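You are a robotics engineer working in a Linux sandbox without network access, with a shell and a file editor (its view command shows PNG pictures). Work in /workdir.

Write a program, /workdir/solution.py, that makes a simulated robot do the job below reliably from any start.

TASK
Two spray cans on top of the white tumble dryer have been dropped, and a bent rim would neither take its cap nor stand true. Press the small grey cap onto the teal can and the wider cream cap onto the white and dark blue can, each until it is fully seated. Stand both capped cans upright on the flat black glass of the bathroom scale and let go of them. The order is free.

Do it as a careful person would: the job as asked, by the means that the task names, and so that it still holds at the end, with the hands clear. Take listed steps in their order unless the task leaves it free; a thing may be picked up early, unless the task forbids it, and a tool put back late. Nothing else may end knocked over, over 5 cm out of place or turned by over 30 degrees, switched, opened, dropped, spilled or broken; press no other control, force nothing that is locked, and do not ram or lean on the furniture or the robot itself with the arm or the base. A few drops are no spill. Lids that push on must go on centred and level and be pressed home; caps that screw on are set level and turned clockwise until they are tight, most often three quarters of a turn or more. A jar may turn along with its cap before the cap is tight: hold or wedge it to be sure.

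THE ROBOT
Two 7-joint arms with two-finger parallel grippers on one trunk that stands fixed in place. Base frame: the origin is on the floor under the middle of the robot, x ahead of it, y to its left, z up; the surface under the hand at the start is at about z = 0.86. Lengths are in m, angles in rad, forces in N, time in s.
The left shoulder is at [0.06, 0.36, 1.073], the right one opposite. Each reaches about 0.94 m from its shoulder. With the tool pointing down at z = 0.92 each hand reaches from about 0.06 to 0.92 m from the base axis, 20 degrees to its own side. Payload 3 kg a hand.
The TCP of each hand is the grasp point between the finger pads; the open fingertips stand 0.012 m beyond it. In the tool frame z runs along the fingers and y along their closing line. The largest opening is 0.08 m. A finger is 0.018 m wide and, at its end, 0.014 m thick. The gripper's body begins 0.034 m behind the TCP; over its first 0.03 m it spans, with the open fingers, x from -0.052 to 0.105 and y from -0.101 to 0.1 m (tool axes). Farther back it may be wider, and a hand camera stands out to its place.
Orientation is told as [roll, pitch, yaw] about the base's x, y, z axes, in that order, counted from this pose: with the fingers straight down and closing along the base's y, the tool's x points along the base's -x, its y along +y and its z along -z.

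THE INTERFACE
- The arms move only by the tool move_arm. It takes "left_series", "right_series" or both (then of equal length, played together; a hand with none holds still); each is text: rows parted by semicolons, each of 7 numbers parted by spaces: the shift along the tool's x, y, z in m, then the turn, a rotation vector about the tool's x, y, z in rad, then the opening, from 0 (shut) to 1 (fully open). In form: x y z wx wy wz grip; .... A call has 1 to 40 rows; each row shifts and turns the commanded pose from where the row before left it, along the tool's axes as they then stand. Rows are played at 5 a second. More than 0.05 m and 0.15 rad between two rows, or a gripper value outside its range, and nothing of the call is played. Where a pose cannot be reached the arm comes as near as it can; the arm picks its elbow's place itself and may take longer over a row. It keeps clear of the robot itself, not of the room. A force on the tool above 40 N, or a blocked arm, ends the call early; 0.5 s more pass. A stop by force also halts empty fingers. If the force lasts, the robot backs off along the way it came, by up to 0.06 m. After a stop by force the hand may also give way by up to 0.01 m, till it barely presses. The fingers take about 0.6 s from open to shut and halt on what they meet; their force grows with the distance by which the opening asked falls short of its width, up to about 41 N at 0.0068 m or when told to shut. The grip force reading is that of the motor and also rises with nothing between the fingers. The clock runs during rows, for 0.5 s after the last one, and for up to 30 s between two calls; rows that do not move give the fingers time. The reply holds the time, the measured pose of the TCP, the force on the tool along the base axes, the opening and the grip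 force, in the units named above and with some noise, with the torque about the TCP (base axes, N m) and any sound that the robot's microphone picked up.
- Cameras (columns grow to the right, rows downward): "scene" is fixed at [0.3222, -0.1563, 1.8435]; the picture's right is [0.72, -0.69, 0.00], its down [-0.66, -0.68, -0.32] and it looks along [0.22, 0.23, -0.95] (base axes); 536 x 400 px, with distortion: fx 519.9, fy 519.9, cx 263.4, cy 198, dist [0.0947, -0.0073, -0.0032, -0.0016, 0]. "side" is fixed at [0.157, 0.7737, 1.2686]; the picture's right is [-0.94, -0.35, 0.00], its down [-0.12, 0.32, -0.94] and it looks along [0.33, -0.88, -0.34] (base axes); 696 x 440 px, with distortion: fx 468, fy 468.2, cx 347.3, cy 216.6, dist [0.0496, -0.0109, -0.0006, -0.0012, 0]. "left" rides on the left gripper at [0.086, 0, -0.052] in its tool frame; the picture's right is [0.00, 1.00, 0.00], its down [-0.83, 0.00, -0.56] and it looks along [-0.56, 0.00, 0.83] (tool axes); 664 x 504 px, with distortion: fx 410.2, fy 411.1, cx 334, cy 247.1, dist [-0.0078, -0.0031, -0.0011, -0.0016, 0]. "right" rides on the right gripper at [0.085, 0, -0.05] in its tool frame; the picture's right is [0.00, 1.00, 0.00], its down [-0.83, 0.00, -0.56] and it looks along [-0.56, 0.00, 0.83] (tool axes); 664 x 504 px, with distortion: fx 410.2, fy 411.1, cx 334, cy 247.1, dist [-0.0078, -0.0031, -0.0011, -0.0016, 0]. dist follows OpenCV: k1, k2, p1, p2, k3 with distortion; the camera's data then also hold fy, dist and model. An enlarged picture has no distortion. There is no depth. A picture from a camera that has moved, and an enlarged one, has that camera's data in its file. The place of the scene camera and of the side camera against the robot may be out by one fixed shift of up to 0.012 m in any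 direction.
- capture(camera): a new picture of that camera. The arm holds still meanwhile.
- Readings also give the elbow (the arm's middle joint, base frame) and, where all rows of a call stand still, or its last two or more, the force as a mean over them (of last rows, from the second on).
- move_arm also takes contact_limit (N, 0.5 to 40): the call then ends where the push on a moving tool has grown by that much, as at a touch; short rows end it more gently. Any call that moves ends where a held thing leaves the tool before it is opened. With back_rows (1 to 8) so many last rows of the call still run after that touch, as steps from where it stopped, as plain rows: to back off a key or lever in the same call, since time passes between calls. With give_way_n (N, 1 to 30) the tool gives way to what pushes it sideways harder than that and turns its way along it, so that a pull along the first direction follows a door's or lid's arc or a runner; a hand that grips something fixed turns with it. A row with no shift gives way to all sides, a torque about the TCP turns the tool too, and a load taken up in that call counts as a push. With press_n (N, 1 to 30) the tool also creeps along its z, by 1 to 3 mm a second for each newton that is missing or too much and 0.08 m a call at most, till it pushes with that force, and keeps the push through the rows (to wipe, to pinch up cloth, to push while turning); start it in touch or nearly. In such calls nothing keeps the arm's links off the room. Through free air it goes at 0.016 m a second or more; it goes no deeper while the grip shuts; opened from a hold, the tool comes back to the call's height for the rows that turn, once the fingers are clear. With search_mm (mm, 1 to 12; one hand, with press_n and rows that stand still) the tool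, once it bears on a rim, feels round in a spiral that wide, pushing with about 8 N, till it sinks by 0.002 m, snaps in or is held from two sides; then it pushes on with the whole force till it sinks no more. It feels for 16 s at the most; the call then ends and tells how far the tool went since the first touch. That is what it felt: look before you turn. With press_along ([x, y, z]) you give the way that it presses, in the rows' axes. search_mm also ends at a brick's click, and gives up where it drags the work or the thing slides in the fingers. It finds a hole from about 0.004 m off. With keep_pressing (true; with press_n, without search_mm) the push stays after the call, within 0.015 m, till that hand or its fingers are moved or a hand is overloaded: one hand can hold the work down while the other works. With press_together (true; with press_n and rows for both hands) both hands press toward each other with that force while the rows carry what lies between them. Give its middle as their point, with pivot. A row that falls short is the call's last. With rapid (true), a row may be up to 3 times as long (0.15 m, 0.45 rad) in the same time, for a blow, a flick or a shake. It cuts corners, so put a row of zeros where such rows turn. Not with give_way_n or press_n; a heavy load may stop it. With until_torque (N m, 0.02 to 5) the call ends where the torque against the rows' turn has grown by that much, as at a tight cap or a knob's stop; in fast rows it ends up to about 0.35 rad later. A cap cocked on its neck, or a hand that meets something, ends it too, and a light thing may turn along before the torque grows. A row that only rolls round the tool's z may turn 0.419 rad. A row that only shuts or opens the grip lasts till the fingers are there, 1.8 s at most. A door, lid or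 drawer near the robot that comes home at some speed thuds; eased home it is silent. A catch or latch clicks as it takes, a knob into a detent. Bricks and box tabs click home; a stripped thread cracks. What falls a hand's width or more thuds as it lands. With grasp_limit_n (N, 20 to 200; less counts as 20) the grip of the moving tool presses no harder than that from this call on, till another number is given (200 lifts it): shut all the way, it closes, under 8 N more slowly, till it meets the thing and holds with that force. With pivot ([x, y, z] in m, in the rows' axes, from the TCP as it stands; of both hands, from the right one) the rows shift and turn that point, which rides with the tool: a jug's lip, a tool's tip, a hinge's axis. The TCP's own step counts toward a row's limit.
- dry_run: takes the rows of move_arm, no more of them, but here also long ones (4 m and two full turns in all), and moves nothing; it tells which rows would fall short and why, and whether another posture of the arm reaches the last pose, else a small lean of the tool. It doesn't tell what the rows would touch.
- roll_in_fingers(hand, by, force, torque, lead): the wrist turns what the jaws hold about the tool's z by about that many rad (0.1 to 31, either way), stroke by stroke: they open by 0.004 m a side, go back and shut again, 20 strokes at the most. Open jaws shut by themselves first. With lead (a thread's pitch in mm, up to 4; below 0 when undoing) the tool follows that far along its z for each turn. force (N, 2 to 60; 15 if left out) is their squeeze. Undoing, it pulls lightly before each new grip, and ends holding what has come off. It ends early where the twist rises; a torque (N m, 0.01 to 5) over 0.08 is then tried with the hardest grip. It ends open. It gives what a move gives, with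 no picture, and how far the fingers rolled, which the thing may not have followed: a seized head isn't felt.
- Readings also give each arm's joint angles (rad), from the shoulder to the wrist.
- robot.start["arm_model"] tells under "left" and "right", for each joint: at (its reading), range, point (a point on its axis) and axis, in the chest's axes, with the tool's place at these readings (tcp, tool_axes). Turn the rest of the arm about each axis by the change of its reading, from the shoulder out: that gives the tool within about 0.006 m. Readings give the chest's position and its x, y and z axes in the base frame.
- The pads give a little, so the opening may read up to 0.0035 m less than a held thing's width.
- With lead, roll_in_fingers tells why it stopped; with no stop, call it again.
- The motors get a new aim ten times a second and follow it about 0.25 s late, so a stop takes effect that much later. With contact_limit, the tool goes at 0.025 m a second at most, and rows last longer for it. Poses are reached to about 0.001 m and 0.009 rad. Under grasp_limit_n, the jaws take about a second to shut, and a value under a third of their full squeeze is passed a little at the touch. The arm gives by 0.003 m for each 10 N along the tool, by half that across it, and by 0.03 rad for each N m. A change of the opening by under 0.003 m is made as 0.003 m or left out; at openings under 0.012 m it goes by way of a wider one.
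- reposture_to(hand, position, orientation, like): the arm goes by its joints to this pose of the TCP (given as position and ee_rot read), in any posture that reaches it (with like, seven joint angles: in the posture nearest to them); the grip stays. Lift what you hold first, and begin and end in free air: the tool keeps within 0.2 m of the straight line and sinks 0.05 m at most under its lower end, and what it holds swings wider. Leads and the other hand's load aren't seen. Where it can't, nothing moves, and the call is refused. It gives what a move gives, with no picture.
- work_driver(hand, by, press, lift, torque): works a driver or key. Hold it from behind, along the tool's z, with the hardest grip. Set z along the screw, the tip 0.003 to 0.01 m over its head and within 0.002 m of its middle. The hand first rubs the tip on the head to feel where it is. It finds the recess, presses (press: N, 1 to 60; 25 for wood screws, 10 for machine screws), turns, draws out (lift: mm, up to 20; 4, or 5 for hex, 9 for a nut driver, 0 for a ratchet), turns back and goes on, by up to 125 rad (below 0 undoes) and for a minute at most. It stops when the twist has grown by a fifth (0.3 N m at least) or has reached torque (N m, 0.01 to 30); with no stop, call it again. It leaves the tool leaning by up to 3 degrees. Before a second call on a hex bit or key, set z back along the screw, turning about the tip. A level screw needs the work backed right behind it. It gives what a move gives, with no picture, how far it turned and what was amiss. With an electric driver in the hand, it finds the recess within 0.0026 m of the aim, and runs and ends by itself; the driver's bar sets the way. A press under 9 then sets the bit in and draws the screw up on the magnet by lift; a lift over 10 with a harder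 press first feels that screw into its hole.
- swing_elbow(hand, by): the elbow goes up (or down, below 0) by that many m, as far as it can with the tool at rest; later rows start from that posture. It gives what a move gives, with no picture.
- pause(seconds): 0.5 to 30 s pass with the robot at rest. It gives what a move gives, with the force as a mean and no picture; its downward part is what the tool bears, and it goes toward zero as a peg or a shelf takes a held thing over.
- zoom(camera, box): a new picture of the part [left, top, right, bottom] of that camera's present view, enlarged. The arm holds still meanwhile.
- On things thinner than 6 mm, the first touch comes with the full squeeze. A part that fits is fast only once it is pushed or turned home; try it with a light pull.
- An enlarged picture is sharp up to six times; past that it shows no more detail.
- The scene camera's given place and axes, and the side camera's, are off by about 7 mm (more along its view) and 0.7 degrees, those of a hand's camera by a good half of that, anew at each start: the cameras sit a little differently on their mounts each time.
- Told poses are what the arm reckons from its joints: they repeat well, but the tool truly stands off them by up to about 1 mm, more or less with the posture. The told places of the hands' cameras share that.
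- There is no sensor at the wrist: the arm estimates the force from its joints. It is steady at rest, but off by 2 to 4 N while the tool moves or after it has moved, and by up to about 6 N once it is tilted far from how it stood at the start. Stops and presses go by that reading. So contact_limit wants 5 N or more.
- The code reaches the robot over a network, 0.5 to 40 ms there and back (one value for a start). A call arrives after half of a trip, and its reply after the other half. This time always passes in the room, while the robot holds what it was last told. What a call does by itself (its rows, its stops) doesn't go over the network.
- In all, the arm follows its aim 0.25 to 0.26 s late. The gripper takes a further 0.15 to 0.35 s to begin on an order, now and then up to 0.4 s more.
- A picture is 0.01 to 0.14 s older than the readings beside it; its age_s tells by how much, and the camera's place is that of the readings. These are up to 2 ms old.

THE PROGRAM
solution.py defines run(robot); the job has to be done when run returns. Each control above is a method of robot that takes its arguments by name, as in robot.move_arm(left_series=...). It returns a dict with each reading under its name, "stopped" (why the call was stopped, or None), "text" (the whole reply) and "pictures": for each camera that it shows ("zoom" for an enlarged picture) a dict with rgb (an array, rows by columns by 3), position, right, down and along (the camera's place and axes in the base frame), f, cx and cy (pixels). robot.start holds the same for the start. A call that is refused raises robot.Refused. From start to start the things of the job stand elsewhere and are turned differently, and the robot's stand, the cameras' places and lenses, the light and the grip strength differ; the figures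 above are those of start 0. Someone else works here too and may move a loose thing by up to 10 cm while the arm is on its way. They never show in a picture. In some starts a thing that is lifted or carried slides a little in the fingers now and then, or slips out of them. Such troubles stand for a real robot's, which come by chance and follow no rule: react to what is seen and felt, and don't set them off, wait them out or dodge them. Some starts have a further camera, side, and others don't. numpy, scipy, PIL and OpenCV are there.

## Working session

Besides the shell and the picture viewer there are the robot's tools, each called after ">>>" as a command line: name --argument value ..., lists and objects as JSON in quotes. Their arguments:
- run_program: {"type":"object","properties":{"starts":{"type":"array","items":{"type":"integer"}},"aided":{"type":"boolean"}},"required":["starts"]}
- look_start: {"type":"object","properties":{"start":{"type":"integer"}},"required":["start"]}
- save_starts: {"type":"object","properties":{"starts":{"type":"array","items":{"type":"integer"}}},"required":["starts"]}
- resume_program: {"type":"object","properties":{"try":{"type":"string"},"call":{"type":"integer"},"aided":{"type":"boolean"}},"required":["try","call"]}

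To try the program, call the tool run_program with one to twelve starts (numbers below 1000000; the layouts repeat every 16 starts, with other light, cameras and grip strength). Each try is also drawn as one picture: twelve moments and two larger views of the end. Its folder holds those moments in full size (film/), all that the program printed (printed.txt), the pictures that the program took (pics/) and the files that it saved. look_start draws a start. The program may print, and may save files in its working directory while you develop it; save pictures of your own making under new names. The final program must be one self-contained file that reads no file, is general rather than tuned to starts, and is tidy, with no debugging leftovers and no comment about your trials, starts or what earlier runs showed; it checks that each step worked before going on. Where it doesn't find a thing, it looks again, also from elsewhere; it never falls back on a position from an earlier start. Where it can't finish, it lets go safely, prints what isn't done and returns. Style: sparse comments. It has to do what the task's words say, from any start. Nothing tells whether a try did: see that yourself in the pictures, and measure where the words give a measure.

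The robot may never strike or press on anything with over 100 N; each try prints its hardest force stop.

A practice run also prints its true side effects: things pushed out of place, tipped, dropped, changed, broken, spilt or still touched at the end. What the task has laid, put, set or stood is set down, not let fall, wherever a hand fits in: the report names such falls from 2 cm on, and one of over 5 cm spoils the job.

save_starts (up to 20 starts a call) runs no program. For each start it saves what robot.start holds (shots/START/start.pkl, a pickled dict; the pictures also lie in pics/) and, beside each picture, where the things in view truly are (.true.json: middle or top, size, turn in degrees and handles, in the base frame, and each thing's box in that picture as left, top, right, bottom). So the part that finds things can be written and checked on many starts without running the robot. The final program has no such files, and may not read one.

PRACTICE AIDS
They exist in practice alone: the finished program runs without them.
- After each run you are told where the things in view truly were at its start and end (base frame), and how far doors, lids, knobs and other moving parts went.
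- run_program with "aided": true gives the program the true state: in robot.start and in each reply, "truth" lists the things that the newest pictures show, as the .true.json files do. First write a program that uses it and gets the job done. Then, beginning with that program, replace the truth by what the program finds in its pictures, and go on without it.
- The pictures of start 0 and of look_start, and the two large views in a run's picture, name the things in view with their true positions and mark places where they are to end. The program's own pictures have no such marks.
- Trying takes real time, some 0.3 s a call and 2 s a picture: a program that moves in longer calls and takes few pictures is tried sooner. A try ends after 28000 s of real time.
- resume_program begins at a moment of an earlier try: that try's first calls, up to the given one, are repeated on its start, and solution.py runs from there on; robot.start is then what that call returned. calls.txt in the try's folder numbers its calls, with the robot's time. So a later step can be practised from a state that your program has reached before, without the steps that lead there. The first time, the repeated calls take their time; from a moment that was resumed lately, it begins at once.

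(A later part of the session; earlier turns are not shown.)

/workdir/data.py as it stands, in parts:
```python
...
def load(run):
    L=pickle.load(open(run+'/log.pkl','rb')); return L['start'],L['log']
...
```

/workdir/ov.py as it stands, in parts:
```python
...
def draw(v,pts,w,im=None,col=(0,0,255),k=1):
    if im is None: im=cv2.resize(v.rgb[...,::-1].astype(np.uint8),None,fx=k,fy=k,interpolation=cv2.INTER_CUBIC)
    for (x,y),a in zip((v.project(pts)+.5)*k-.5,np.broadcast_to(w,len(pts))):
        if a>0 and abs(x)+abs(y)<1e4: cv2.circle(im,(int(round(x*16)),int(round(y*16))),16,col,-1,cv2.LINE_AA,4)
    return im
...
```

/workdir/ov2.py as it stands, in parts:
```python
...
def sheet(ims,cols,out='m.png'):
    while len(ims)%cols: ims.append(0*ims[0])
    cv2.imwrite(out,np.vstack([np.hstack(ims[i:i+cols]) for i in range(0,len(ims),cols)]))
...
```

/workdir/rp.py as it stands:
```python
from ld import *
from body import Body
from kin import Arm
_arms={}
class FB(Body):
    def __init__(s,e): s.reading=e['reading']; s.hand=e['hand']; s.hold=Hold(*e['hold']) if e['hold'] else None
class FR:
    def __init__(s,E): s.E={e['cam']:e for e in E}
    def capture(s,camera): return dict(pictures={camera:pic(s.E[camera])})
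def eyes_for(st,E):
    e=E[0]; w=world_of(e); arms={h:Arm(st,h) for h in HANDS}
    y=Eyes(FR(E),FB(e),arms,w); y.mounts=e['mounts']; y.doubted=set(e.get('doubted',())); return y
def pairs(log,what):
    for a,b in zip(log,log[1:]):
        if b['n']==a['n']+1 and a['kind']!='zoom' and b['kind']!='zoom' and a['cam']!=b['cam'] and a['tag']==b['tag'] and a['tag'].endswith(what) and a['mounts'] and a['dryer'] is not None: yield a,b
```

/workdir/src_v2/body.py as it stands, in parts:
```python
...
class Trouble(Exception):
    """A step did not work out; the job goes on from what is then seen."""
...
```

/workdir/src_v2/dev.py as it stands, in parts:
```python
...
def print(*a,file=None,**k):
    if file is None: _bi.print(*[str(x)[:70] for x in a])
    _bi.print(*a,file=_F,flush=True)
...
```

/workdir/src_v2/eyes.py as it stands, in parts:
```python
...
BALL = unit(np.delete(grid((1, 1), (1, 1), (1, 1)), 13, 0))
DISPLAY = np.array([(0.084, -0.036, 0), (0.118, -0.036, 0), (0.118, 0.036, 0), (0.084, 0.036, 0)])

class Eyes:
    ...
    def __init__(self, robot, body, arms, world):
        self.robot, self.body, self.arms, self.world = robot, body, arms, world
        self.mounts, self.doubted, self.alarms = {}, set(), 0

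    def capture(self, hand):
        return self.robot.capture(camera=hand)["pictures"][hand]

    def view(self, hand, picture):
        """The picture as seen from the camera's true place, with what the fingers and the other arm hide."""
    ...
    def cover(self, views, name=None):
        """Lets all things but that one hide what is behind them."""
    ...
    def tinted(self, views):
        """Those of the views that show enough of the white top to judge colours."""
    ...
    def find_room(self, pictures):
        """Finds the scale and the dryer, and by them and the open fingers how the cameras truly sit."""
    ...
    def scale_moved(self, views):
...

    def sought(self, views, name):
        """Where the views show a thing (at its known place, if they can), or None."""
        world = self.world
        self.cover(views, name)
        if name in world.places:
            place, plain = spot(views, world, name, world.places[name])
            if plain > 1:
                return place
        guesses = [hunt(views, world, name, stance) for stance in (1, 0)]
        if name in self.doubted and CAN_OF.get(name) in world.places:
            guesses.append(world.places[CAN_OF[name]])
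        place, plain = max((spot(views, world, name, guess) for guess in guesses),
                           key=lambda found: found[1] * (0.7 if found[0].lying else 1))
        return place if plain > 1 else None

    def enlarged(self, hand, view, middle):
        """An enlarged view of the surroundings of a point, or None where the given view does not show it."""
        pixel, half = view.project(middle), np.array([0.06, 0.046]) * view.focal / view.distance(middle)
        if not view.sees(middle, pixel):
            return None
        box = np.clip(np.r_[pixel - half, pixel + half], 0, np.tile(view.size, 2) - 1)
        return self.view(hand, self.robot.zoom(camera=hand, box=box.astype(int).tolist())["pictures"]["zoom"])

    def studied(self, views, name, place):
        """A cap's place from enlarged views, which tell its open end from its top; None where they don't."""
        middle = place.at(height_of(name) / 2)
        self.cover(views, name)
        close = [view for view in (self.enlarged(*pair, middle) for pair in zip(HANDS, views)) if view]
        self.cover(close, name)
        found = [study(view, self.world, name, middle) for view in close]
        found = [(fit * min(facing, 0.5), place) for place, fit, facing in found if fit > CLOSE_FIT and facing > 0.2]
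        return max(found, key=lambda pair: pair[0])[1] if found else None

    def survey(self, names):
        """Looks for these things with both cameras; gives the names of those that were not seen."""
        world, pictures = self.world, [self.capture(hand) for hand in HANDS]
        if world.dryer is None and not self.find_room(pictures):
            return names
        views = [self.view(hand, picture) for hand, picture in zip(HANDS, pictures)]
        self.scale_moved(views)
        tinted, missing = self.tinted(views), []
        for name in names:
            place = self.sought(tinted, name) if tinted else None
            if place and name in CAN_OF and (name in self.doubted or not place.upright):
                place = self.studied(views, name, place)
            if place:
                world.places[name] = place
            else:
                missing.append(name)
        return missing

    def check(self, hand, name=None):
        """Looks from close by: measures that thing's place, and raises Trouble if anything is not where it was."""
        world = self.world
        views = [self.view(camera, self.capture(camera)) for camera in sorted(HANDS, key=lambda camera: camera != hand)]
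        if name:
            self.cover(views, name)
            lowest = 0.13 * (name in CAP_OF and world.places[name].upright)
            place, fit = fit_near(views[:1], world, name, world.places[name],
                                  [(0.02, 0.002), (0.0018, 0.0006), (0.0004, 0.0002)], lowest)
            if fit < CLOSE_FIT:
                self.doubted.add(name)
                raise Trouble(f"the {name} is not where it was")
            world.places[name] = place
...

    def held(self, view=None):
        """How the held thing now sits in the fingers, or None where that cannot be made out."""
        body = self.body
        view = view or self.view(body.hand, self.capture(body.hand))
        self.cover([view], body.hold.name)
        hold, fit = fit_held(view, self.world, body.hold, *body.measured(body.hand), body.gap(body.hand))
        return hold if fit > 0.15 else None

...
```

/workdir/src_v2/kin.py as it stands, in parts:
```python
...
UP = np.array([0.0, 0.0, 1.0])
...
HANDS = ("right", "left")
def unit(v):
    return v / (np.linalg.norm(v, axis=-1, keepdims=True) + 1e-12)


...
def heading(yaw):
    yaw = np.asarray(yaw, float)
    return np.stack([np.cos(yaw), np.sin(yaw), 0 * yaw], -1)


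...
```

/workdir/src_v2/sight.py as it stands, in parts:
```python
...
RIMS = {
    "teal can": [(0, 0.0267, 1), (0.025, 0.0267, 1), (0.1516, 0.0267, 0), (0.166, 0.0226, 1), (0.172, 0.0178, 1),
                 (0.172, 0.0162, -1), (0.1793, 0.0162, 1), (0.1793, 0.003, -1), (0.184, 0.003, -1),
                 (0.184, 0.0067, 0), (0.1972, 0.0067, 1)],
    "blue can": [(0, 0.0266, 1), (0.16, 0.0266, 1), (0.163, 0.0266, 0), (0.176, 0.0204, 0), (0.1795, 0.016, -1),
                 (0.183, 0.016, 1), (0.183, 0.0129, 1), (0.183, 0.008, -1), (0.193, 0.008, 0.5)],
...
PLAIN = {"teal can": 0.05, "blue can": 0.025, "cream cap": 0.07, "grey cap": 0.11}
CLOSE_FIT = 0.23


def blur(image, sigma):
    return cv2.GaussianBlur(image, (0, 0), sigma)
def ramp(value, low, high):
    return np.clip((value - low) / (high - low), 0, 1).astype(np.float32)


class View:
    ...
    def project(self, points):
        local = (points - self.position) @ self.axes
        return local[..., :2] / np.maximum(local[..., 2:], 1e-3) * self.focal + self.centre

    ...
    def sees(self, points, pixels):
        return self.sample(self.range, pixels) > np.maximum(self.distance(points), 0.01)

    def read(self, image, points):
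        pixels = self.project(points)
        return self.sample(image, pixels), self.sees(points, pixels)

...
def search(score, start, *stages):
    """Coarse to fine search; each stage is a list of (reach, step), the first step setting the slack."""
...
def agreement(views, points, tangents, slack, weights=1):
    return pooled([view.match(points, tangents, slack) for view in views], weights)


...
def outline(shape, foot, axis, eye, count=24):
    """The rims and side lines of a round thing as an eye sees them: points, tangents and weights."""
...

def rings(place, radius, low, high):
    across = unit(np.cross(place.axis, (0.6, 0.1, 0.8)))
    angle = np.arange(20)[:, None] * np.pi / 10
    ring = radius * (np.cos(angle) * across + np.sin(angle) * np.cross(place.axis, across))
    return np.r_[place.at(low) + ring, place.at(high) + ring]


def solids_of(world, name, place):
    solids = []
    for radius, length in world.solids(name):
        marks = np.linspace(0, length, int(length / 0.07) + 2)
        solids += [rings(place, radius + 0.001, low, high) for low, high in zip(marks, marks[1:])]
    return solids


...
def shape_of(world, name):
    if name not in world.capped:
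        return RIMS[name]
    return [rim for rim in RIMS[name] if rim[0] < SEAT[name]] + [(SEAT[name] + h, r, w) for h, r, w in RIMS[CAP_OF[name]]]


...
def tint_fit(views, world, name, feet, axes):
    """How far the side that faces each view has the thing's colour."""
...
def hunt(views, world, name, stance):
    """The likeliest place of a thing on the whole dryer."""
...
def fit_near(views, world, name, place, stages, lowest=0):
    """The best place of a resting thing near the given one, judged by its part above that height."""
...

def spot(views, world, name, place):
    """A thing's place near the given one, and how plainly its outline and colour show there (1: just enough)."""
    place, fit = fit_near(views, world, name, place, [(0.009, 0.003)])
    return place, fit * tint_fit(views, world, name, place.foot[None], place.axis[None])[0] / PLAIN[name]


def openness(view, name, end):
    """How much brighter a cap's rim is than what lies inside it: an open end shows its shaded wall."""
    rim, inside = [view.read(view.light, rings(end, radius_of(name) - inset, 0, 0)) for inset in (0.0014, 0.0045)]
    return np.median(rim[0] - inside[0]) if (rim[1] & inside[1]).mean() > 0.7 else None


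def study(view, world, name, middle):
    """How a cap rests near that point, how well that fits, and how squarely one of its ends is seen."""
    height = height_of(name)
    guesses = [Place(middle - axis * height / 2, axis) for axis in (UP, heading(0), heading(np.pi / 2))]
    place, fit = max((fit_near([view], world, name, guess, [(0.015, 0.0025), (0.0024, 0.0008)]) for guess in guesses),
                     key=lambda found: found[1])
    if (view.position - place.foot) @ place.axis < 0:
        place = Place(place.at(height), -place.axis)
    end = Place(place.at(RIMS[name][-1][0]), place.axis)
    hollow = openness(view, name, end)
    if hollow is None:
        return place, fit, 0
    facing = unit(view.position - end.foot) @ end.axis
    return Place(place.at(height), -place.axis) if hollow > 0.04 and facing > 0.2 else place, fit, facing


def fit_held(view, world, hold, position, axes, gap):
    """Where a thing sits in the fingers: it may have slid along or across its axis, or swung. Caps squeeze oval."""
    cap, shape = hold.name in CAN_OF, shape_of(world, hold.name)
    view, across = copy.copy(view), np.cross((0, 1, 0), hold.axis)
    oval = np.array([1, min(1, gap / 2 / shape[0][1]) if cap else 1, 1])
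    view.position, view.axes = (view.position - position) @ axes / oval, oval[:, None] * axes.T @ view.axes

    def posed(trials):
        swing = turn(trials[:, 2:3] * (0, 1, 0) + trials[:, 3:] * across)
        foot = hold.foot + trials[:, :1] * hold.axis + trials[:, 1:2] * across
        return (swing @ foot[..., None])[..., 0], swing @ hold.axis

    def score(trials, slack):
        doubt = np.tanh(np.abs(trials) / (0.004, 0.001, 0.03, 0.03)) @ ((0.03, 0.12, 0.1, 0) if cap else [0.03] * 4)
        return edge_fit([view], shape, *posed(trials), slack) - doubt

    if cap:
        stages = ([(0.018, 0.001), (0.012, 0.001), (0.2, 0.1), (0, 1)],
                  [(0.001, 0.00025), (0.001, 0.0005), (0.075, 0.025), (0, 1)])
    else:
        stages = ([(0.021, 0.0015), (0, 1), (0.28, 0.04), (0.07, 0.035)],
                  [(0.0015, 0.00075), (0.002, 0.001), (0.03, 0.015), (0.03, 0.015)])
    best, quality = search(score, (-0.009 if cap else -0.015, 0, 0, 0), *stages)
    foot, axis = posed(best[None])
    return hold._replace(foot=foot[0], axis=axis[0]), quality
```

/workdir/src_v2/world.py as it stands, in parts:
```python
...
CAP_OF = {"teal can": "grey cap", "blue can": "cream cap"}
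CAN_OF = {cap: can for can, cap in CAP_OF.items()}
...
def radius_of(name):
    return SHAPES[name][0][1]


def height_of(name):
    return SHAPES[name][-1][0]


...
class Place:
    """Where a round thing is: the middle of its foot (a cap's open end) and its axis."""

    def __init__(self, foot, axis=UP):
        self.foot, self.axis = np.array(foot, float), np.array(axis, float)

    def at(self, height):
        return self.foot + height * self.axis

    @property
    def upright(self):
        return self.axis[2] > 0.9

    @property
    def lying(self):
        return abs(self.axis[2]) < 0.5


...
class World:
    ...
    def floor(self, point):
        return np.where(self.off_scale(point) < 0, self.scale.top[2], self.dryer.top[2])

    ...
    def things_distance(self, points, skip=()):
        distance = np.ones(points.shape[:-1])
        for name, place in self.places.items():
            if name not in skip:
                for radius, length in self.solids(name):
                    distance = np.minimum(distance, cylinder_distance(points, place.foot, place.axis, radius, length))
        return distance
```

```bash
cd /workdir; python rep.py 015_start103; grep -n "blue can\|Setback" runs/015_start103/trace.txt | cut -c1-250 | head -20; echo; grep -n "blue can\|Setback" runs/018_start311/trace.txt | cut -c1-250; python - <<'E'
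import pickle,numpy as np
O=pickle.load(open('o1.pkl','rb'))+pickle.load(open('o2.pkl','rb'))
for o in O:
    if o[2] and o[5]<1.2 and o[4]>.5: print(o)
E
```

```text
015_start103 ccap:l0 *snap21 bcan:l0 held? held? held? slid[0.0, 0.0, 6.8] held? [the blue can is not where it was] gcap:r0 *snap22 tcan:l0 [the blue can has moved] bcan:l15 tcan:l0 slid[-14.8, 0.0, -0.3] slid[-14.8, 0.0, -0.3] slid[-14.8, 0.0, -0.3] slid[-14.8, 0.0, -0.3] | err 20.0 cpu 22 s
4:    SURVEY ('missing', [], [0.673, 0.289, 0.874], ['teal can [0.558, 0.065, 0.95] e[-2.9, -2.6, 9.5] t0', 'blue can [0.585, -0.043, 0.948] e[-1.9, 0.4, 0.5] t0', 'cream cap [0.771, 0.056, 0.876]', 'grey cap [0.468, -0.07, 0.87] e[-1.9, 0.3, 0.5] t0
15:    CHECK blue can [0.587, -0.043, 0.948] e[-0.1, -0.0, 0.5] t0
24:    CHECK blue can [0.587, -0.043, 0.948] e[-1.3, -0.0, 0.5] t0
25:    NEXT_STEP ('blue can', 'left', 0, [0.587, -0.043, 1.045, -0.673, 0.0], [0.653, 0.209, 1.069, -0.53, 0.0], np.float64(1.3))
27:    CHECK blue can [0.587, -0.043, 0.948] e[-1.5, 0.2, 0.5] t0
32:    HELD ('blue can [0.587, -0.042, 0.967] e[-1.4, 1.0, 0.3] t0', 'd', [0.0, 0.0, -0.8], 'tip', -0.0)
40:    HELD ('blue can [0.659, 0.149, 0.982] e[-15.8, 20.0, 9.5] t13', 'd', [0.0, 0.0, 6.8], 'tip', -0.0)
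47:Setback: the blue can is not where it was
50:    SURVEY ('missing', [], [0.673, 0.289, 0.874], ['teal can [0.558, 0.065, 0.95] e[-2.9, -2.6, 9.5] t0', 'blue can [0.656, 0.2, 0.972] e[-25.3, 23.5, 0.5] t0', 'grey cap [0.468, -0.073, 0.87] e[-1.9, -2.7, 0.5] t0'])
74:Setback: the blue can has moved
78:    SURVEY ('missing', [], [0.673, 0.289, 0.874], ['teal can [0.558, 0.066, 0.95] e[-2.9, -3.2, 9.5] t0', 'blue can [0.678, 0.176, 0.972] e[-2.9, -0.6, 0.5] t0'])
79:    NEXT_STEP ('blue can', 'left', 15, [0.678, 0.176, 1.069, -0.309, 0.262], [0.708, 0.208, 1.069, -0.25, 0.262], np.float64(0.6))
81:    CHECK blue can [0.68, 0.176, 0.972] e[-0.7, -0.6, 0.5] t0
86:    HELD ('blue can [0.68, 0.176, 0.99] e[-0.9, -0.6, -0.0] t0', 'd', [0.1, 0.0, 0.2], 'tip', 0.0)
88:    HELD ('blue can [0.707, 0.209, 0.991] e[-0.7, -0.7, -0.1] t0', 'd', [0.1, 0.0, 0.2], 'tip', 0.0)
93:    CHECK blue can [0.707, 0.209, 0.972] e[0.0, -0.8, 0.5] t0
116:    SURVEY ('missing', [], [0.673, 0.289, 0.874], ['teal can [0.595, 0.209, 0.974] e[-3.1, -0.2, 9.5] t0', 'blue can [0.704, 0.209, 0.972] e[-3.0, -0.8, 0.5] t0'])

4:    SURVEY ('missing', [], [0.674, 0.29, 0.874], ['teal can [0.559, 0.068, 0.95] e[-1.6, 0.5, 9.5] t0', 'blue can [0.586, -0.043, 0.948] e[-0.6, 0.5, 0.5] t0', 'cream cap [0.772, 0.06, 0.876] e[-3.6, -0.4, 0.0] t0', 'grey cap [0.469, -0.07, 0.87] e
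15:    CHECK blue can [0.587, -0.043, 0.948] e[-0.2, 0.5, 0.5] t0
25:    CHECK blue can [0.586, -0.043, 0.948] e[0.2, 0.5, 0.5] t0
26:    NEXT_STEP ('blue can', 'left', 15, [0.586, -0.043, 1.043, -0.673, 0.262], [0.709, 0.21, 1.067, -0.247, 0.262], np.float64(1.4))
28:    CHECK blue can [0.586, -0.042, 0.948] e[-0.2, 0.9, 0.5] t0
33:    HELD ('blue can [0.586, -0.042, 0.967] e[-0.9, 0.8, -0.4] t0', 'd', [0.0, 0.0, 0.0], 'tip', 0.0)
35:    HELD ('blue can [0.62, -0.01, 0.967] e[-0.4, 0.9, -0.3] t0', 'd', [0.0, 0.0, 0.0], 'tip', 0.0)
37:    HELD ('blue can [0.656, 0.026, 0.966] e[-1.1, 1.1, 0.1] t0', 'd', [0.0, 0.0, 0.0], 'tip', 0.0)
39:    HELD ('blue can [0.692, 0.063, 0.967] e[-0.9, 0.6, -0.2] t0', 'd', [0.0, 0.0, 0.0], 'tip', 0.0)
41:    HELD ('blue can [0.697, 0.107, 0.991] e[-0.6, 0.4, -0.5] t0', 'd', [0.0, 0.0, 0.0], 'tip', 0.0)
43:    HELD ('blue can [0.703, 0.159, 0.991] e[-1.1, 0.7, -0.1] t0', 'd', [0.0, 0.0, 0.0], 'tip', 0.0)
45:    HELD ('blue can [0.708, 0.21, 0.991] e[-0.5, 0.2, -0.5] t0', 'd', [0.0, 0.0, 0.0], 'tip', 0.0)
50:    CHECK blue can [0.709, 0.21, 0.972] e[-1.4, 0.3, 0.5] t0
53:Setback: the blue can has moved
56:    SURVEY ('missing', [], [0.674, 0.29, 0.874], ['teal can [0.559, 0.068, 0.95] e[-1.6, 0.5, 9.5] t0', 'blue can [0.706, 0.21, 0.972] e[-3.7, -0.5, 0.5] t0', 'grey cap [0.469, -0.07, 0.87] e[-0.5, 0.4, 0.5] t0'])
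100:    SURVEY ('missing', [], [0.674, 0.29, 0.874], ['teal can [0.596, 0.21, 0.974] e[-3.7, 0.3, 9.5] t0', 'blue can [0.706, 0.21, 0.972] e[-3.7, -0.5, 0.5] t0'])
('018_start310', 17, 'grey cap', 2, np.float64(1.0), 0.9, 0.28, 0.0, [(0.9, 0.0), (1.6, 0.02)])
('018_start310', 26, 'grey cap', 2, np.float64(1.0), 0.3, 0.27, 0.0, [(0.5, 0.01), (1.2, 0.03)])
('018_start310', 71, 'grey cap', 1, np.float64(1.0), 0.7, 0.3, 0.0, [(0.6, 0.0), (1.4, 0.02)])
('018_start310', 80, 'grey cap', 1, np.float64(1.0), 0.3, 0.29, 0.2, [(0.5, 0.01), (0.7, 0.42)])
('018_start310', 119, 'cream cap', 2, np.float64(1.0), 0.3, 0.44, 0.0, [(0.0, 0.0), (0.4, 0.03)])
('018_start310', 126, 'grey cap', 2, np.float64(1.0), 0.6, 0.27, -0.0, [(0.6, 0.0), (1.2, 0.02)])
('018_start310', 145, 'grey cap', 2, np.float64(1.0), 0.5, 0.26, 0.0, [(0.5, 0.0), (1.1, 0.03)])
('015_start103', 51, 'blue can', 2, np.float64(1.0), 0.3, 0.06, 0.3, [(10.0, 0.04), (1.2, 0.34)])
('015_start103', 81, 'blue can', 2, np.float64(0.67), 0.3, 0.03, 0.0, [(5.1, 0.03), (1.4, 0.35)])
('015_start106', 17, 'grey cap', 2, np.float64(1.0), 1.1, 0.25, 0.0, [(1.1, 0.0), (1.9, 0.03)])
('015_start106', 25, 'grey cap', 2, np.float64(1.0), 1.0, 0.25, 0.0, [(1.0, 0.0), (1.8, 0.03)])
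('015_start106', 28, 'grey cap', 2, np.float64(1.0), 1.1, 0.25, 0.1, [(1.1, 0.0), (1.9, 0.03)])
```

```bash
cd /workdir; sed -n 48,56p runs/018_start311/trace.txt | cut -c1-200; cat > t3.py <<'E'
from rp import *
st,log=load('runs/018_start311')
for a,b in pairs(log,'check'):
    if 48<a['n']<60:
        y=eyes_for(st,[a,b]); w=y.world; V=[y.view(e['cam'],pic(e)) for e in (a,b)]; T=y.tinted(V); n='blue can'; y.cover(T,n)
        P,pl=spot(T,w,n,w.places[n]); print(a['n'],a['tag'],len(T),P.foot,pl,w.places[n].foot)
        for s in (1,0):
            P,pl=spot(T,w,n,hunt(T,w,n,s)); print(P.foot,P.axis,pl)
        ims=[draw(v,*outline(shape_of(w,n),w.places[n].foot,UP,v.position)[::2]) for v in V]
sheet(ims,2)
E
python t3.py
```

```text
52 shift/set_down/let_go/fingers l 84.6 [0.7075, 0.2102, 1.0676] [0.0, -0.26, -0.25] F [1.2, 0.9, -0.3] g 0.0794 0.1 
53 shift/set_down/let_go/rise/move l 86.3 [0.7073, 0.2104, 1.1225] [0.0, -0.26, -0.25] F [1.1, 1.3, -2.2] g 0.0794 0.0 
    CHECK blue can [0.709, 0.21, 0.972] e[-1.4, 0.3, 0.5] t0
    NEXT_STEP ('grey cap', 'left', 0, [0.469, -0.07, 0.875, -1.089, 0.0], [0.559, 0.068, 1.047, -1.068, 0.0], np.float64(0.6))
56 take/travel/move l 90.5 [0.4688, -0.0694, 1.0858] [0.0, -0.01, -1.09] F [2.1, 0.9, -0.5] g 0.0794 0.0 
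Setback: the blue can has moved
59 _run_module_as_main/_run_code/recover/wait r 93.2 [0.33, -0.4001, 1.2994] [0.0, -0.35, 0.85] F [0.1, 1.2, -0.5] g 0.0801 0.0 
60 recover/park/move l 98.3 [0.3308, 0.5607, 1.2997] [-0.0, -0.35, -0.85] F [-0.4, 0.5, -0.3] g 0.0794 0.0 
    SURVEY ('missing', [], [0.674, 0.29, 0.874], ['teal can [0.559, 0.068, 0.95] e[-1.6, 0.5, 9.5] t0', 'blue can [0.706, 0.21, 0.972] e[-3.7, -0.5, 0.5] t0', 'grey cap [0.469, -0.07, 0.87] e[-0.5, 0.Traceback (most recent call last):
  File "/workdir/t3.py", line 6, in <module>
    P,pl=spot(T,w,n,w.places[n]); print(a['n'],a['tag'],len(T),P.foot,pl,w.places[n].foot)
                    ~~~~~~~~^^^
KeyError: 'blue can'
```

```bash
cd /workdir; sed -i 's/if 48<a\[.n.\]<60:/if a["n"]==57:/' t3.py; python t3.py
```

```text
57 take/check 2 [0.703 0.201 0.874] 0.0977660073033413 [0.709 0.21  0.874]
[0.721 0.228 0.874] [0. 0. 1.] 0.45399713827390537
[0.707 0.242 0.902] [-0.844  0.536  0.   ] 6.104303102301476
```

View /workdir/m.png

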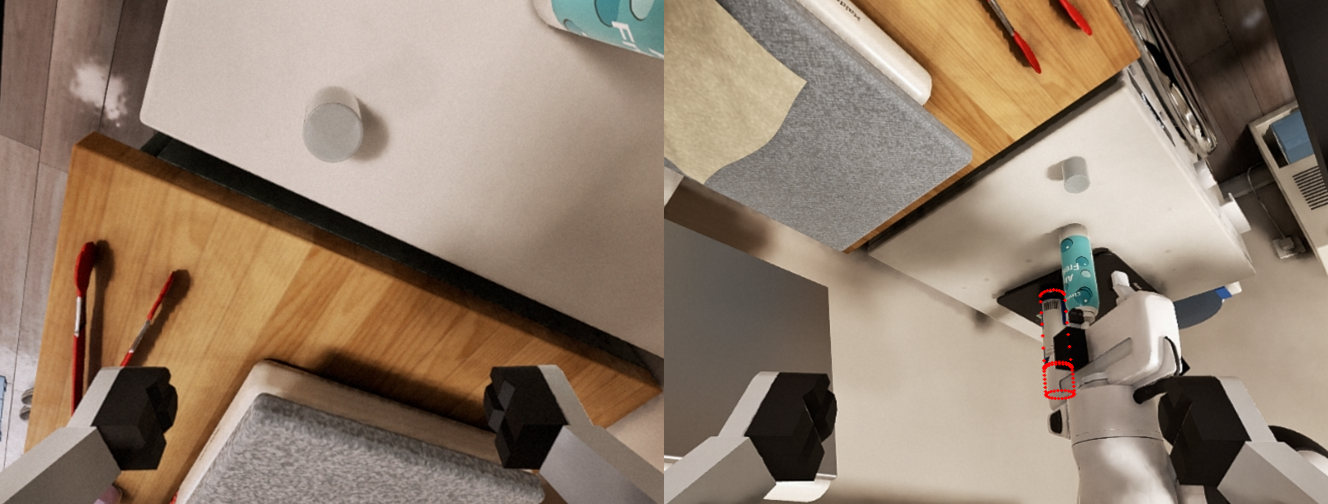

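```bash
cd /workdir; grep -h "would meet" runs/*/trace.txt | cut -c1-330 | head -8; grep -rh "would meet" runs/017_start204/calls.txt | cut -c1-400 | head -3; ls runs/017_start204; grep -c . runs/017_start204/calls.txt; sed -n 1,3p runs/017_start204/calls.txt | cut -c1-300
```

```text
calls.txt
film
film.png
log.pkl
pics
printed.txt
solution.py
trace.txt
157
1 3.6 s move_arm
2 7.9 s move_arm
3 7.9 s capture
```

View /workdir/runs/018_start310/film.png

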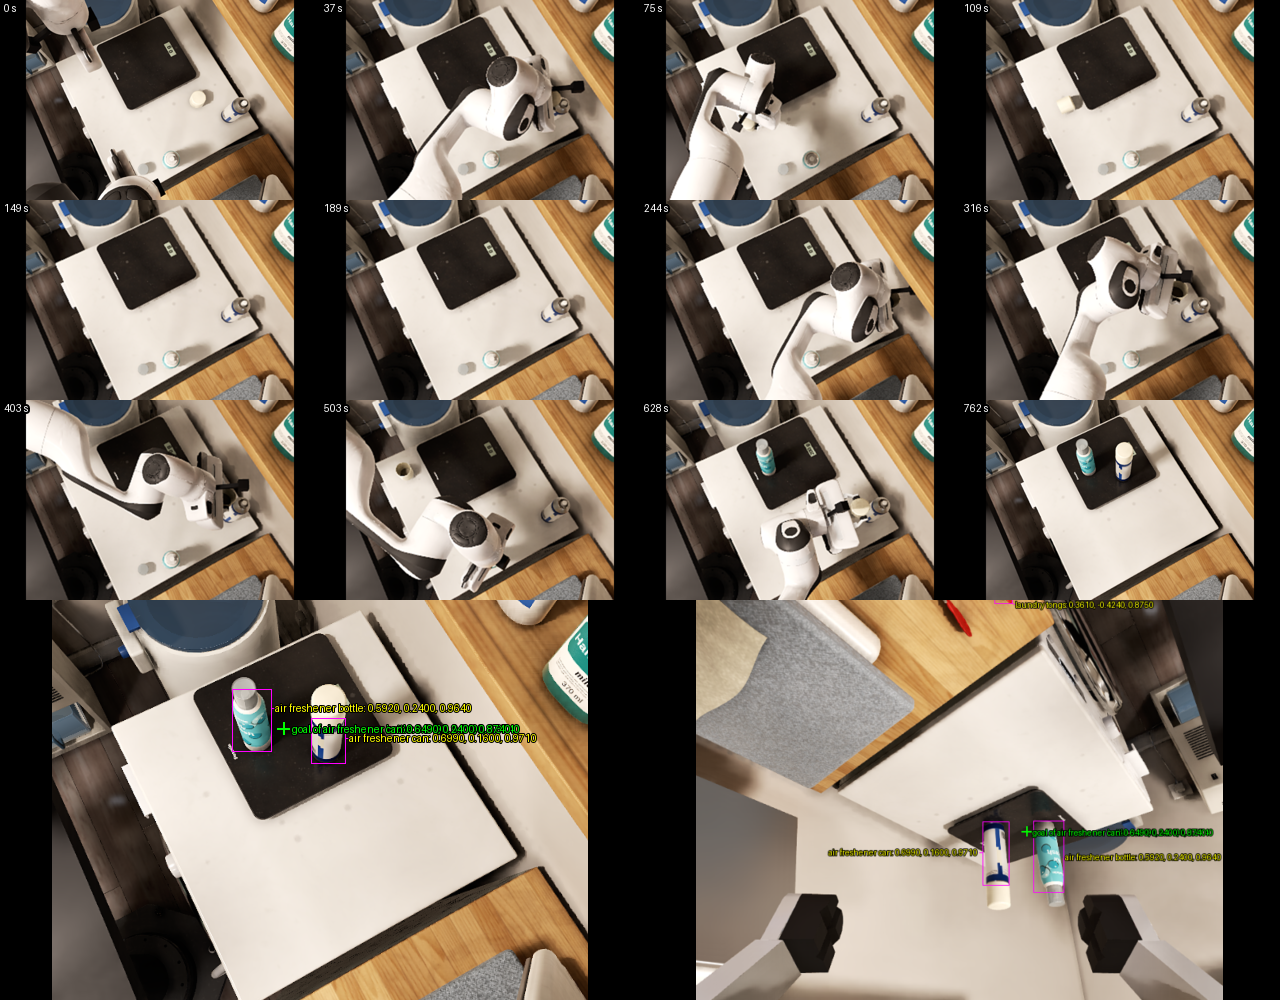

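```bash
cd /workdir; grep -h "would m\|out of reach" runs/*/trace.txt | cut -c1-260 | head -12; python - <<'E'
import pickle,numpy as np
L=pickle.load(open('runs/017_start204/log.pkl','rb')); print(L['start']['text'][:1500] if 'text' in L['start'] else L['start'].keys())
E
```

```text
20 recover/rise/move l 43.6 [0.6156, -0.0811, 1.0911] [0.0, 0.26, -0.68] F [-0.6, -1.6, -0.1] g 0.0333 28.8 ['left hand out of reach, approached as far as the arm can: row 1 (row 1: the arm is stretch']
22 recover/rise/move l 46.0 [0.6144, -0.0802, 1.0948] [0.0, 0.26, -0.68] F [-1.0, -0.6, 0.5] g 0.0333 29.1 ['left hand out of reach, approached as far as the arm can: row 2 (row 2: the arm is stretch']
24 recover/rise/move l 48.5 [0.6133, -0.0798, 1.0987] [0.0, 0.26, -0.68] F [-1.3, -1.1, 0.4] g 0.0333 28.3 ['left hand out of reach, approached as far as the arm can: row 2 (row 2: the arm is stretch']
26 recover/rise/move l 51.0 [0.6126, -0.0787, 1.1024] [0.0, 0.26, -0.68] F [-1.1, -1.3, 0.6] g 0.0333 29.0 ['left hand out of reach, approached as far as the arm can: row 2 (row 2: the arm is stretch']
28 recover/rise/move l 53.5 [0.6117, -0.0782, 1.1067] [-0.0, 0.26, -0.68] F [-0.8, -1.2, 0.4] g 0.0333 28.5 ['left hand out of reach, approached as far as the arm can: row 2 (row 2: the arm is stretch']
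30 recover/rise/move l 55.9 [0.6104, -0.0774, 1.1097] [0.0, 0.26, -0.68] F [-0.5, -1.6, 0.5] g 0.0333 29.0 ['left hand out of reach, approached as far as the arm can: row 2 (row 2: the arm is stretch']
32 recover/rise/move l 58.4 [0.6094, -0.0765, 1.1138] [0.0, 0.26, -0.68] F [-0.8, -1.9, 0.8] g 0.0333 29.4 ['left hand out of reach, approached as far as the arm can: row 2 (row 2: the arm is stretch']
34 recover/rise/move l 60.9 [0.6088, -0.0751, 1.1177] [0.0, 0.26, -0.68] F [-1.0, -1.5, 0.8] g 0.0333 28.7 ['left hand out of reach, approached as far as the arm can: row 2 (row 2: the arm is stretch']
36 recover/rise/move l 63.4 [0.6075, -0.0745, 1.1214] [0.0, 0.26, -0.68] F [-1.6, -0.9, 1.0] g 0.0333 29.5 ['left hand out of reach, approached as far as the arm can: row 2 (row 2: the arm is stretch']
101 cap/lower/move r 180.1 [0.8391, -0.097, 1.0669] [0.01, -0.27, -0.44] F [-2.9, 1.3, 4.6] g 0.0518 28.0 ['right hand out of reach, approached as far as the arm can: row 5 (row 5: the arm is stretc', 'stopped in row 6 (right hand): the force on the tool passe
103 _run_code/recover r 182.6 [0.8382, -0.0982, 1.0696] [0.0, -0.27, -0.44] F [-0.1, 1.3, -1.3] g 0.0515 28.0 ['right hand out of reach, approached as far as the arm can: row 2 (row 2: the arm is stretc']
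time_s: 0.0
left_position: [0.6398, 0.1785, 1.2326]
left_ee_rot: [0.0, 0.0, 0.002]
left_force: [0.0, 0.0, 0.0]
left_torque: [0.0, 0.0, 0.0]
left_finger_gap: 0.08
left_grasp_force: 0.0
left_joint angles: [0.232, 0.164, 0.08, 1.443, -0.012, 1.534, 0.312]
left_elbow: [0.1879, 0.3229, 1.3709]
right_position: [0.4807, -0.2043, 1.2584]
right_ee_rot: [0.002, 0.0, 0.002]
right_force: [0.0, 0.0, 0.0]
right_torque: [0.0, 0.0, 0.0]
right_finger_gap: 0.08
right_grasp_force: 0.1
right_joint angles: [0.162, -0.342, 0.155, 1.948, 0.052, 1.531, 0.305]
right_elbow: [0.0291, -0.352, 1.3979]
chest position: [-0.0001, -0.0001, 1.0729]
chest axes: [[1.0, 0.0004, 0.0], [-0.0004, 1.0, 0.0], [0.0, 0.0, 1.0]]
```

```bash
cd /workdir; grep -h "meet" runs/017_start204/trace.txt runs/017_start2{01,10}/trace.txt | cut -c1-360 | head -8; grep -n -B6 -m1 "meet" runs/017_start204/trace.txt | cut -c1-260
```

```text
(no output)
```

```bash
cd /workdir; python rep.py 017 | cut -c1-900; grep -rl "meet" runs/017*/*.txt; grep -h "Setback" runs/017_start204/trace.txt | sort | uniq -c | cut -c1-300
```

```text
017_start201 gcap:l-150 *thud gcap:l-15 slid[-1.1, 0.0, 11.3] *click *click retry *click slid[-5.6, 0.0, 26.2] *click *click *click [the grey cap has moved] miss['grey cap'] gcap:l0 [the grey cap has moved] miss['grey cap'] miss['grey cap'] miss['grey cap'] miss['grey cap'] miss['grey cap'] gcap:l-75 [the grey cap has moved] miss['grey cap'] miss['grey cap'] miss['grey cap'] miss['grey cap'] miss['grey cap'] ccap:r-25 [the grey cap has moved] miss['grey cap'] miss['grey cap'] miss['grey cap'] miss['grey cap'] miss['grey cap'] gcap:l-35 [the grey cap is not where it was] miss['grey cap'] miss['grey cap'] miss['grey cap'] miss['grey cap'] miss['grey cap'] ccap:l15 [the blue can is not where it was] miss['grey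 cap'] miss['grey cap'] miss['grey cap'] miss['grey cap'] miss['grey cap'] >>ccap:l15 [the blue can is not where it was] miss['grey cap'] miss['grey cap'] miss['grey cap'] miss['grey c
017_start204 ccap:r130 slid[-5.0, 0.0, 4.2] ccap:l-65 gcap:r-25 *snap14 tcan:l0 slid[-2.0, 0.0, 12.7] [the teal can slid in the fingers] tcan:r0 [Not done: the cream cap is not on the blue can.] [Not done: the blue can does not stand on the scale.] | err 5.7 cpu 33 s
017_start207 gcap:r130 gcap:l-55 slid[-9.4, 0.0, 6.6] ccap:l130 slid[-3.8, 0.0, 5.2] ccap:r35 *thud gcap:r-150 gcap:r-65 *snap12 tcan:l15 ccap:r-150 ccap:l45 *snap23 bcan:l15 | err 5.7 cpu 74 s
017_start210 gcap:l-150 ccap:l130 gcap:r45 [the cream cap has moved] gcap:r45 [the cream cap has moved] gcap:l-75 [the teal can is not where it was] >>gcap:l-75 slid[3.4, 0.0, -0.9] *click retry *click slid[9.3, 0.0, -2.0] retry *click retry *click retry *click retry *click retry *click retry *click retry *click retry *click retry *click retry *click retry *click [the grey cap does not go on] >>gcap:l-75 gcap:r45 [the cream cap has moved] gcap:l-65 *click retry *click retry *click slid[9.0, 0.0, -4.5] *click retry *click retry *click retry *click retry *click retry retry *click retry *click retry *click retry *click retry *click [the grey cap does not go on] >>gcap:l-65 *click *click retry *click retry *click retry *click retry *click retry *click retry *click retry *click retry retry retry *click retry *click retry *click [the grey cap does not go on] >>gcap:l-65 [the grey cap is not wh
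      1 Setback: the teal can slid in the fingers
```

```bash
cd /workdir; grep -h "Setback" runs/017*/trace.txt | cut -c1-60 | sort | uniq -c | sort -rn | head -20; grep -h -B3 -m2 "would" runs/017*/trace.txt | cut -c1-420 | head -12
```

```text
      4 Setback: the teal can is not where it was
      4 Setback: the grey cap has moved
      4 Setback: the grey cap does not go on
      3 Setback: the cream cap has moved
      2 Setback: the grey cap is not where it was
      2 Setback: the blue can is not where it was
      1 Setback: the teal can slid in the fingers
      1 Setback: stopped in row 34 (left hand): the held thing left 
```

```bash
cd /workdir; grep -l "arm w" runs/*/trace.txt; grep -h "arm w" runs/*/trace.txt | cut -c1-330 | head -5; grep -h "out of reach" runs/017*/trace.txt | cut -c1-330 | head
```

```text
(no output)
```

```bash
cd /workdir; grep -h "\['" runs/017*/trace.txt | grep -v "^    " | sed "s/.*\['//" | cut -c1-70 | sed 's/row [0-9]*/row N/' | sort | uniq -c | sort -rn | head; grep -h "the arm\b" runs/017*/trace.txt | cut -c1-300 | head -4
```

```text
     35 heard: click', 'stopped in row N (left hand): the force on the tool ch
     14 heard: click']
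     12 stopped in row N (left hand): the force on the tool changed by as much
     10 stopped in row N (left hand): the force on the tool changed by as muc
      8 stopped in row N (right hand): the force on the tool changed by as mu
      7 heard: click', 'stopped in row N (left hand): the force on the tool pa
      4 heard: snap']
      2 heard: thud', 'stopped in row N (left hand): the held thing left the 
      1 stopped in row N (left hand): the held thing left the tool; the comman
      1 stopped in row N (left hand): the force on the tool passed its limit a
```

```bash
cd /workdir; grep -h "meet\|itself" runs/0*/trace.txt runs/0*/printed.txt | cut -c1-300 | head -5; grep -n "0.38[0-9]*, 0.2[45]" runs/017_start20[14]/trace.txt runs/017_start210/trace.txt | cut -c1-330 | head -5
```

```text
(no output)
```

```bash
cd /workdir; python - <<'E'
import re
def sub(f,a,b):
    s=open(f).read(); assert s.count(a)==1,(f,a[:60],s.count(a)); open(f,'w').write(s.replace(a,b))
def between(f,a,b,new):
    s=open(f).read(); i=s.index(a); j=s.index(b,i); open(f,'w').write(s[:i]+new+s[j:])
open('ed.py','w').write('''def sub(f,a,b):
    f='src/'+f+'.py'; s=open(f).read(); assert s.count(a)==1,(f,a[:60],s.count(a)); open(f,'w').write(s.replace(a,b))
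def between(f,a,b,new):
    f='src/'+f+'.py'; s=open(f).read(); assert s.count(a)==1,(f,a[:60],s.count(a)); i=s.index(a); j=s.index(b,i) if b else len(s); open(f,'w').write(s[:i]+new+s[j:])
''')
from ed import *
sub('sight','CLOSE_FIT = 0.23\n','''CLOSE_FIT = 0.23
# Two rings on a cap's end, and the contrast between them above which that end is the open one.
ENDS = {"grey cap": (0.0178, 0.0161, 0.068), "cream cap": (0.027, 0.015, 0.4)}
''')
between('sight','def spot(views','def fit_held','''def spot(views, world, name, place):
    """A thing's place near the given one, how well its outline fits, and how plain it is (1: just enough)."""
    place, fit = fit_near(views, world, name, place, [(0.009, 0.003)])
    points = rings(place, radius_of(name), *np.linspace(0, world.height(name), 5))
    fit *= ramp(max(view.sees(points, view.project(points)).mean() for view in views), 0.3, 0.7)
    return place, fit, fit * tint_fit(views, world, name, place.foot[None], place.axis[None])[0] / PLAIN[name]


def openness(view, name, end):
    """From -1 for a cap's top to 1 for its open end, whose rim stands out from what is inside it; 0 if unclear."""
    edge = rings(end, RIMS[name][0][1], 0)
    along, sideways = np.cross(end.axis, edge - end.foot), view.axes[:, :2].T
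    shift, _ = search(lambda trials, slack: agreement([view], edge + (trials @ sideways)[:, None], unit(along), slack),
                      (0, 0), [(0.0008, 0.0002)] * 2)
    (rim, shown), (inside, _) = [view.read(view.light, rings(end, radius, 0) + shift @ sideways) for radius in ENDS[name][:2]]
    if shown.mean() < 0.7 or not 0.3 < unit(view.position - end.foot) @ end.axis < 0.95:
        return 0
    return np.clip(2 * np.log(np.median(np.abs(rim - inside)[shown]) / ENDS[name][2] + 1e-3), -1, 1)


def study(view, world, name, middle):
    """How a cap rests near that point, how well that fits, and a vote for the way from its open end to its top."""
    height = height_of(name)
    guesses = [Place(middle - axis * height / 2, axis) for axis in (UP, heading(0), heading(np.pi / 2))]
    place, fit = max((fit_near([view], world, name, guess, [(0.015, 0.0025), (0.0024, 0.0008)]) for guess in guesses),
                     key=lambda found: found[1])
    if (view.position - place.foot) @ place.axis < 0:
        place = place.reversed(name)
    return place, fit, -openness(view, name, Place(place.at(height - 0.0004), place.axis)) * place.axis


''')
between('sight','def rings(place','def solids_of','''def rings(place, radius, *heights):
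    across = unit(np.cross(place.axis, (0.6, 0.1, 0.8)))
    angle = np.arange(32)[:, None] * np.pi / 16
    ring = radius * (np.cos(angle) * across + np.sin(angle) * np.cross(place.axis, across))
    return np.concatenate([place.at(height) + ring for height in heights])


''')
sub('world','''    @property
    def upright''','''    def reversed(self, name):
        return Place(self.at(height_of(name)), -self.axis)

    @property
    def upright''')
sub('eyes','''set(), 0
''','''set(), 0
        # The evidence for the way from each cap's open end to its top.
        self.ends = {cap: UP for cap in CAN_OF}
''')
between('eyes','    def sought(','    def enlarged','''    def sought(self, views, name, stances=(1, 0), least=1):
        """Where the views show a thing (at its known place, if they can), or None."""
        world = self.world
        self.cover(views, name)
        if name in world.places:
            place, fit, plain = spot(views, world, name, world.places[name])
            if plain > 1 or fit > 0.2:
                return place
        guesses = [hunt(views, world, name, stance) for stance in stances]
        if name in self.doubted and CAN_OF.get(name) in world.places:
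            guesses.append(world.places[CAN_OF[name]])
        place, _, plain = max((spot(views, world, name, guess) for guess in guesses),
                              key=lambda found: found[2] * (0.7 if found[0].lying else 1))
        return place if plain > least else None

''')
between('eyes','    def studied(','    def held(','''    def studied(self, views, name, place):
        """A cap's place from enlarged views, which also tell its open end from its top; None if it is not there."""
        middle = place.at(height_of(name) / 2)
        self.cover(views, name)
        close = [view for view in (self.enlarged(*pair, middle) for pair in zip(HANDS, views)) if view]
        self.cover(close, name)
        found = [found for found in (study(view, self.world, name, middle) for view in close) if found[1] > CLOSE_FIT]
        if not found:
            return None
        place = max(found, key=lambda found: found[1])[0]
        self.ends[name] = self.ends[name] + sum(vote for _, _, vote in found)
        return place if self.ends[name] @ place.axis >= 0 else place.reversed(name)

    def survey(self, names):
        """Looks for these things with both cameras; gives the names of those that need another look."""
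        world, pictures = self.world, [self.capture(hand) for hand in HANDS]
        if world.dryer is None and not self.find_room(pictures):
            return names
        views = [self.view(hand, picture) for hand, picture in zip(HANDS, pictures)]
        self.scale_moved(views)
        tinted, unclear = self.tinted(views), []
        for name in names:
            fallen = name in CAN_OF and name in self.doubted
            place = self.sought(tinted, name, least=0.3 if fallen else 1) if tinted else None
            if place and (fallen or (name in CAN_OF and not place.upright)):
                place = self.studied(views, name, place)
            if place:
                world.places[name] = place
            if not place or (name in CAN_OF and self.ends[name] @ place.axis < SURE):
                unclear.append(name)
        return unclear

    def check(self, hand, name=None):
        """Looks from close by: measures that thing's place, and raises Trouble if anything is not where it was."""
        world = self.world
        views = [self.view(camera, self.capture(camera)) for camera in sorted(HANDS, key=lambda camera: camera != hand)]
        if name:
            self.cover(views, name)
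            lowest = 0.13 * (name in CAP_OF and world.places[name].upright)
            place, fit = fit_near(views[:1], world, name, world.places[name],
                                  [(0.02, 0.002), (0.0018, 0.0006), (0.0004, 0.0002)], lowest)
            if fit < CLOSE_FIT:
                self.doubted.add(name)
                raise Trouble(f"the {name} is not where it was")
            world.places[name] = place
            self.doubted.discard(name)
        tinted = self.tinted(views)
        if self.alarms < 4 and tinted:
            moved = ["scale"] if self.scale_moved(views) else []
            for other, known in list(world.places.items()):
                place = self.sought(tinted, other, (1,), 1.3) if other != name and known.upright else None
                if place and 0.015 < np.linalg.norm((place.foot - known.foot)[:2]) < 0.15:
                    world.places[other] = place
                    moved.append(other)
            if moved:
                self.alarms += 1
                raise Trouble(f"the {moved[0]} has moved")
        return views[0]

''')
sub('eyes','DISPLAY = ','SURE = 1.4\nDISPLAY = ')
sub('eyes','{cap: UP for cap in CAN_OF}','{cap: 3 * UP for cap in CAN_OF}')
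E
cat > ev11.py <<'E'
from rp import *
from body import Trouble
rng=np.random.default_rng(0); fa=[];det={};n0=0
for r in sorted(sum([glob.glob('runs/%s*'%a) for a in sys.argv[1:]],[])):
    st,log=load(r)
    for a,b in list(pairs(log,'check'))[:16]:
        y=eyes_for(st,[a,b]); n0+=1
        try: y.check(a['cam'])
        except Trouble as t: fa.append((r[-3:],a['n'],str(t))); continue
        if rng.random()<.6 and a['places']:
            y=eyes_for(st,[a,b]); w=y.world; n=rng.choice(list(w.places)); P=w.places[n]
            if not P.upright or P.foot[2]>.9: continue
            f=P.foot+rng.uniform(.03,.1)*heading(rng.uniform(0,6.3)); f[2]=w.floor(f)
            if w.things_distance(f+.02*UP,(n,))<.04: continue
            w.places[n]=Place(f)
            try: y.check(a['cam']); ok=0
            except Trouble as t: ok=1 if np.linalg.norm(w.places[n].foot-P.foot)<.015 else -1
            det.setdefault(str(n),[]).append(ok)
print(n0,'false',fa); print({n:(len(v),v.count(1),v.count(-1)) for n,v in det.items()})
E
export OMP_NUM_THREADS=1; time (python ev11.py 018 & python ev11.py 014 015 017; wait)
```

```text
117 false []
{'blue can': (20, 19, 0), 'teal can': (21, 18, 0), 'grey cap': (8, 7, 0), 'cream cap': (16, 16, 0)}
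181 false [('103', 51, 'the blue can has moved'), ('103', 81, 'the blue can has moved')]
{'blue can': (38, 33, 0), 'teal can': (21, 19, 0), 'grey cap': (11, 11, 0), 'cream cap': (12, 11, 0)}
real	1m51.153s
user	2m46.126s
sys	0m8.853s
```

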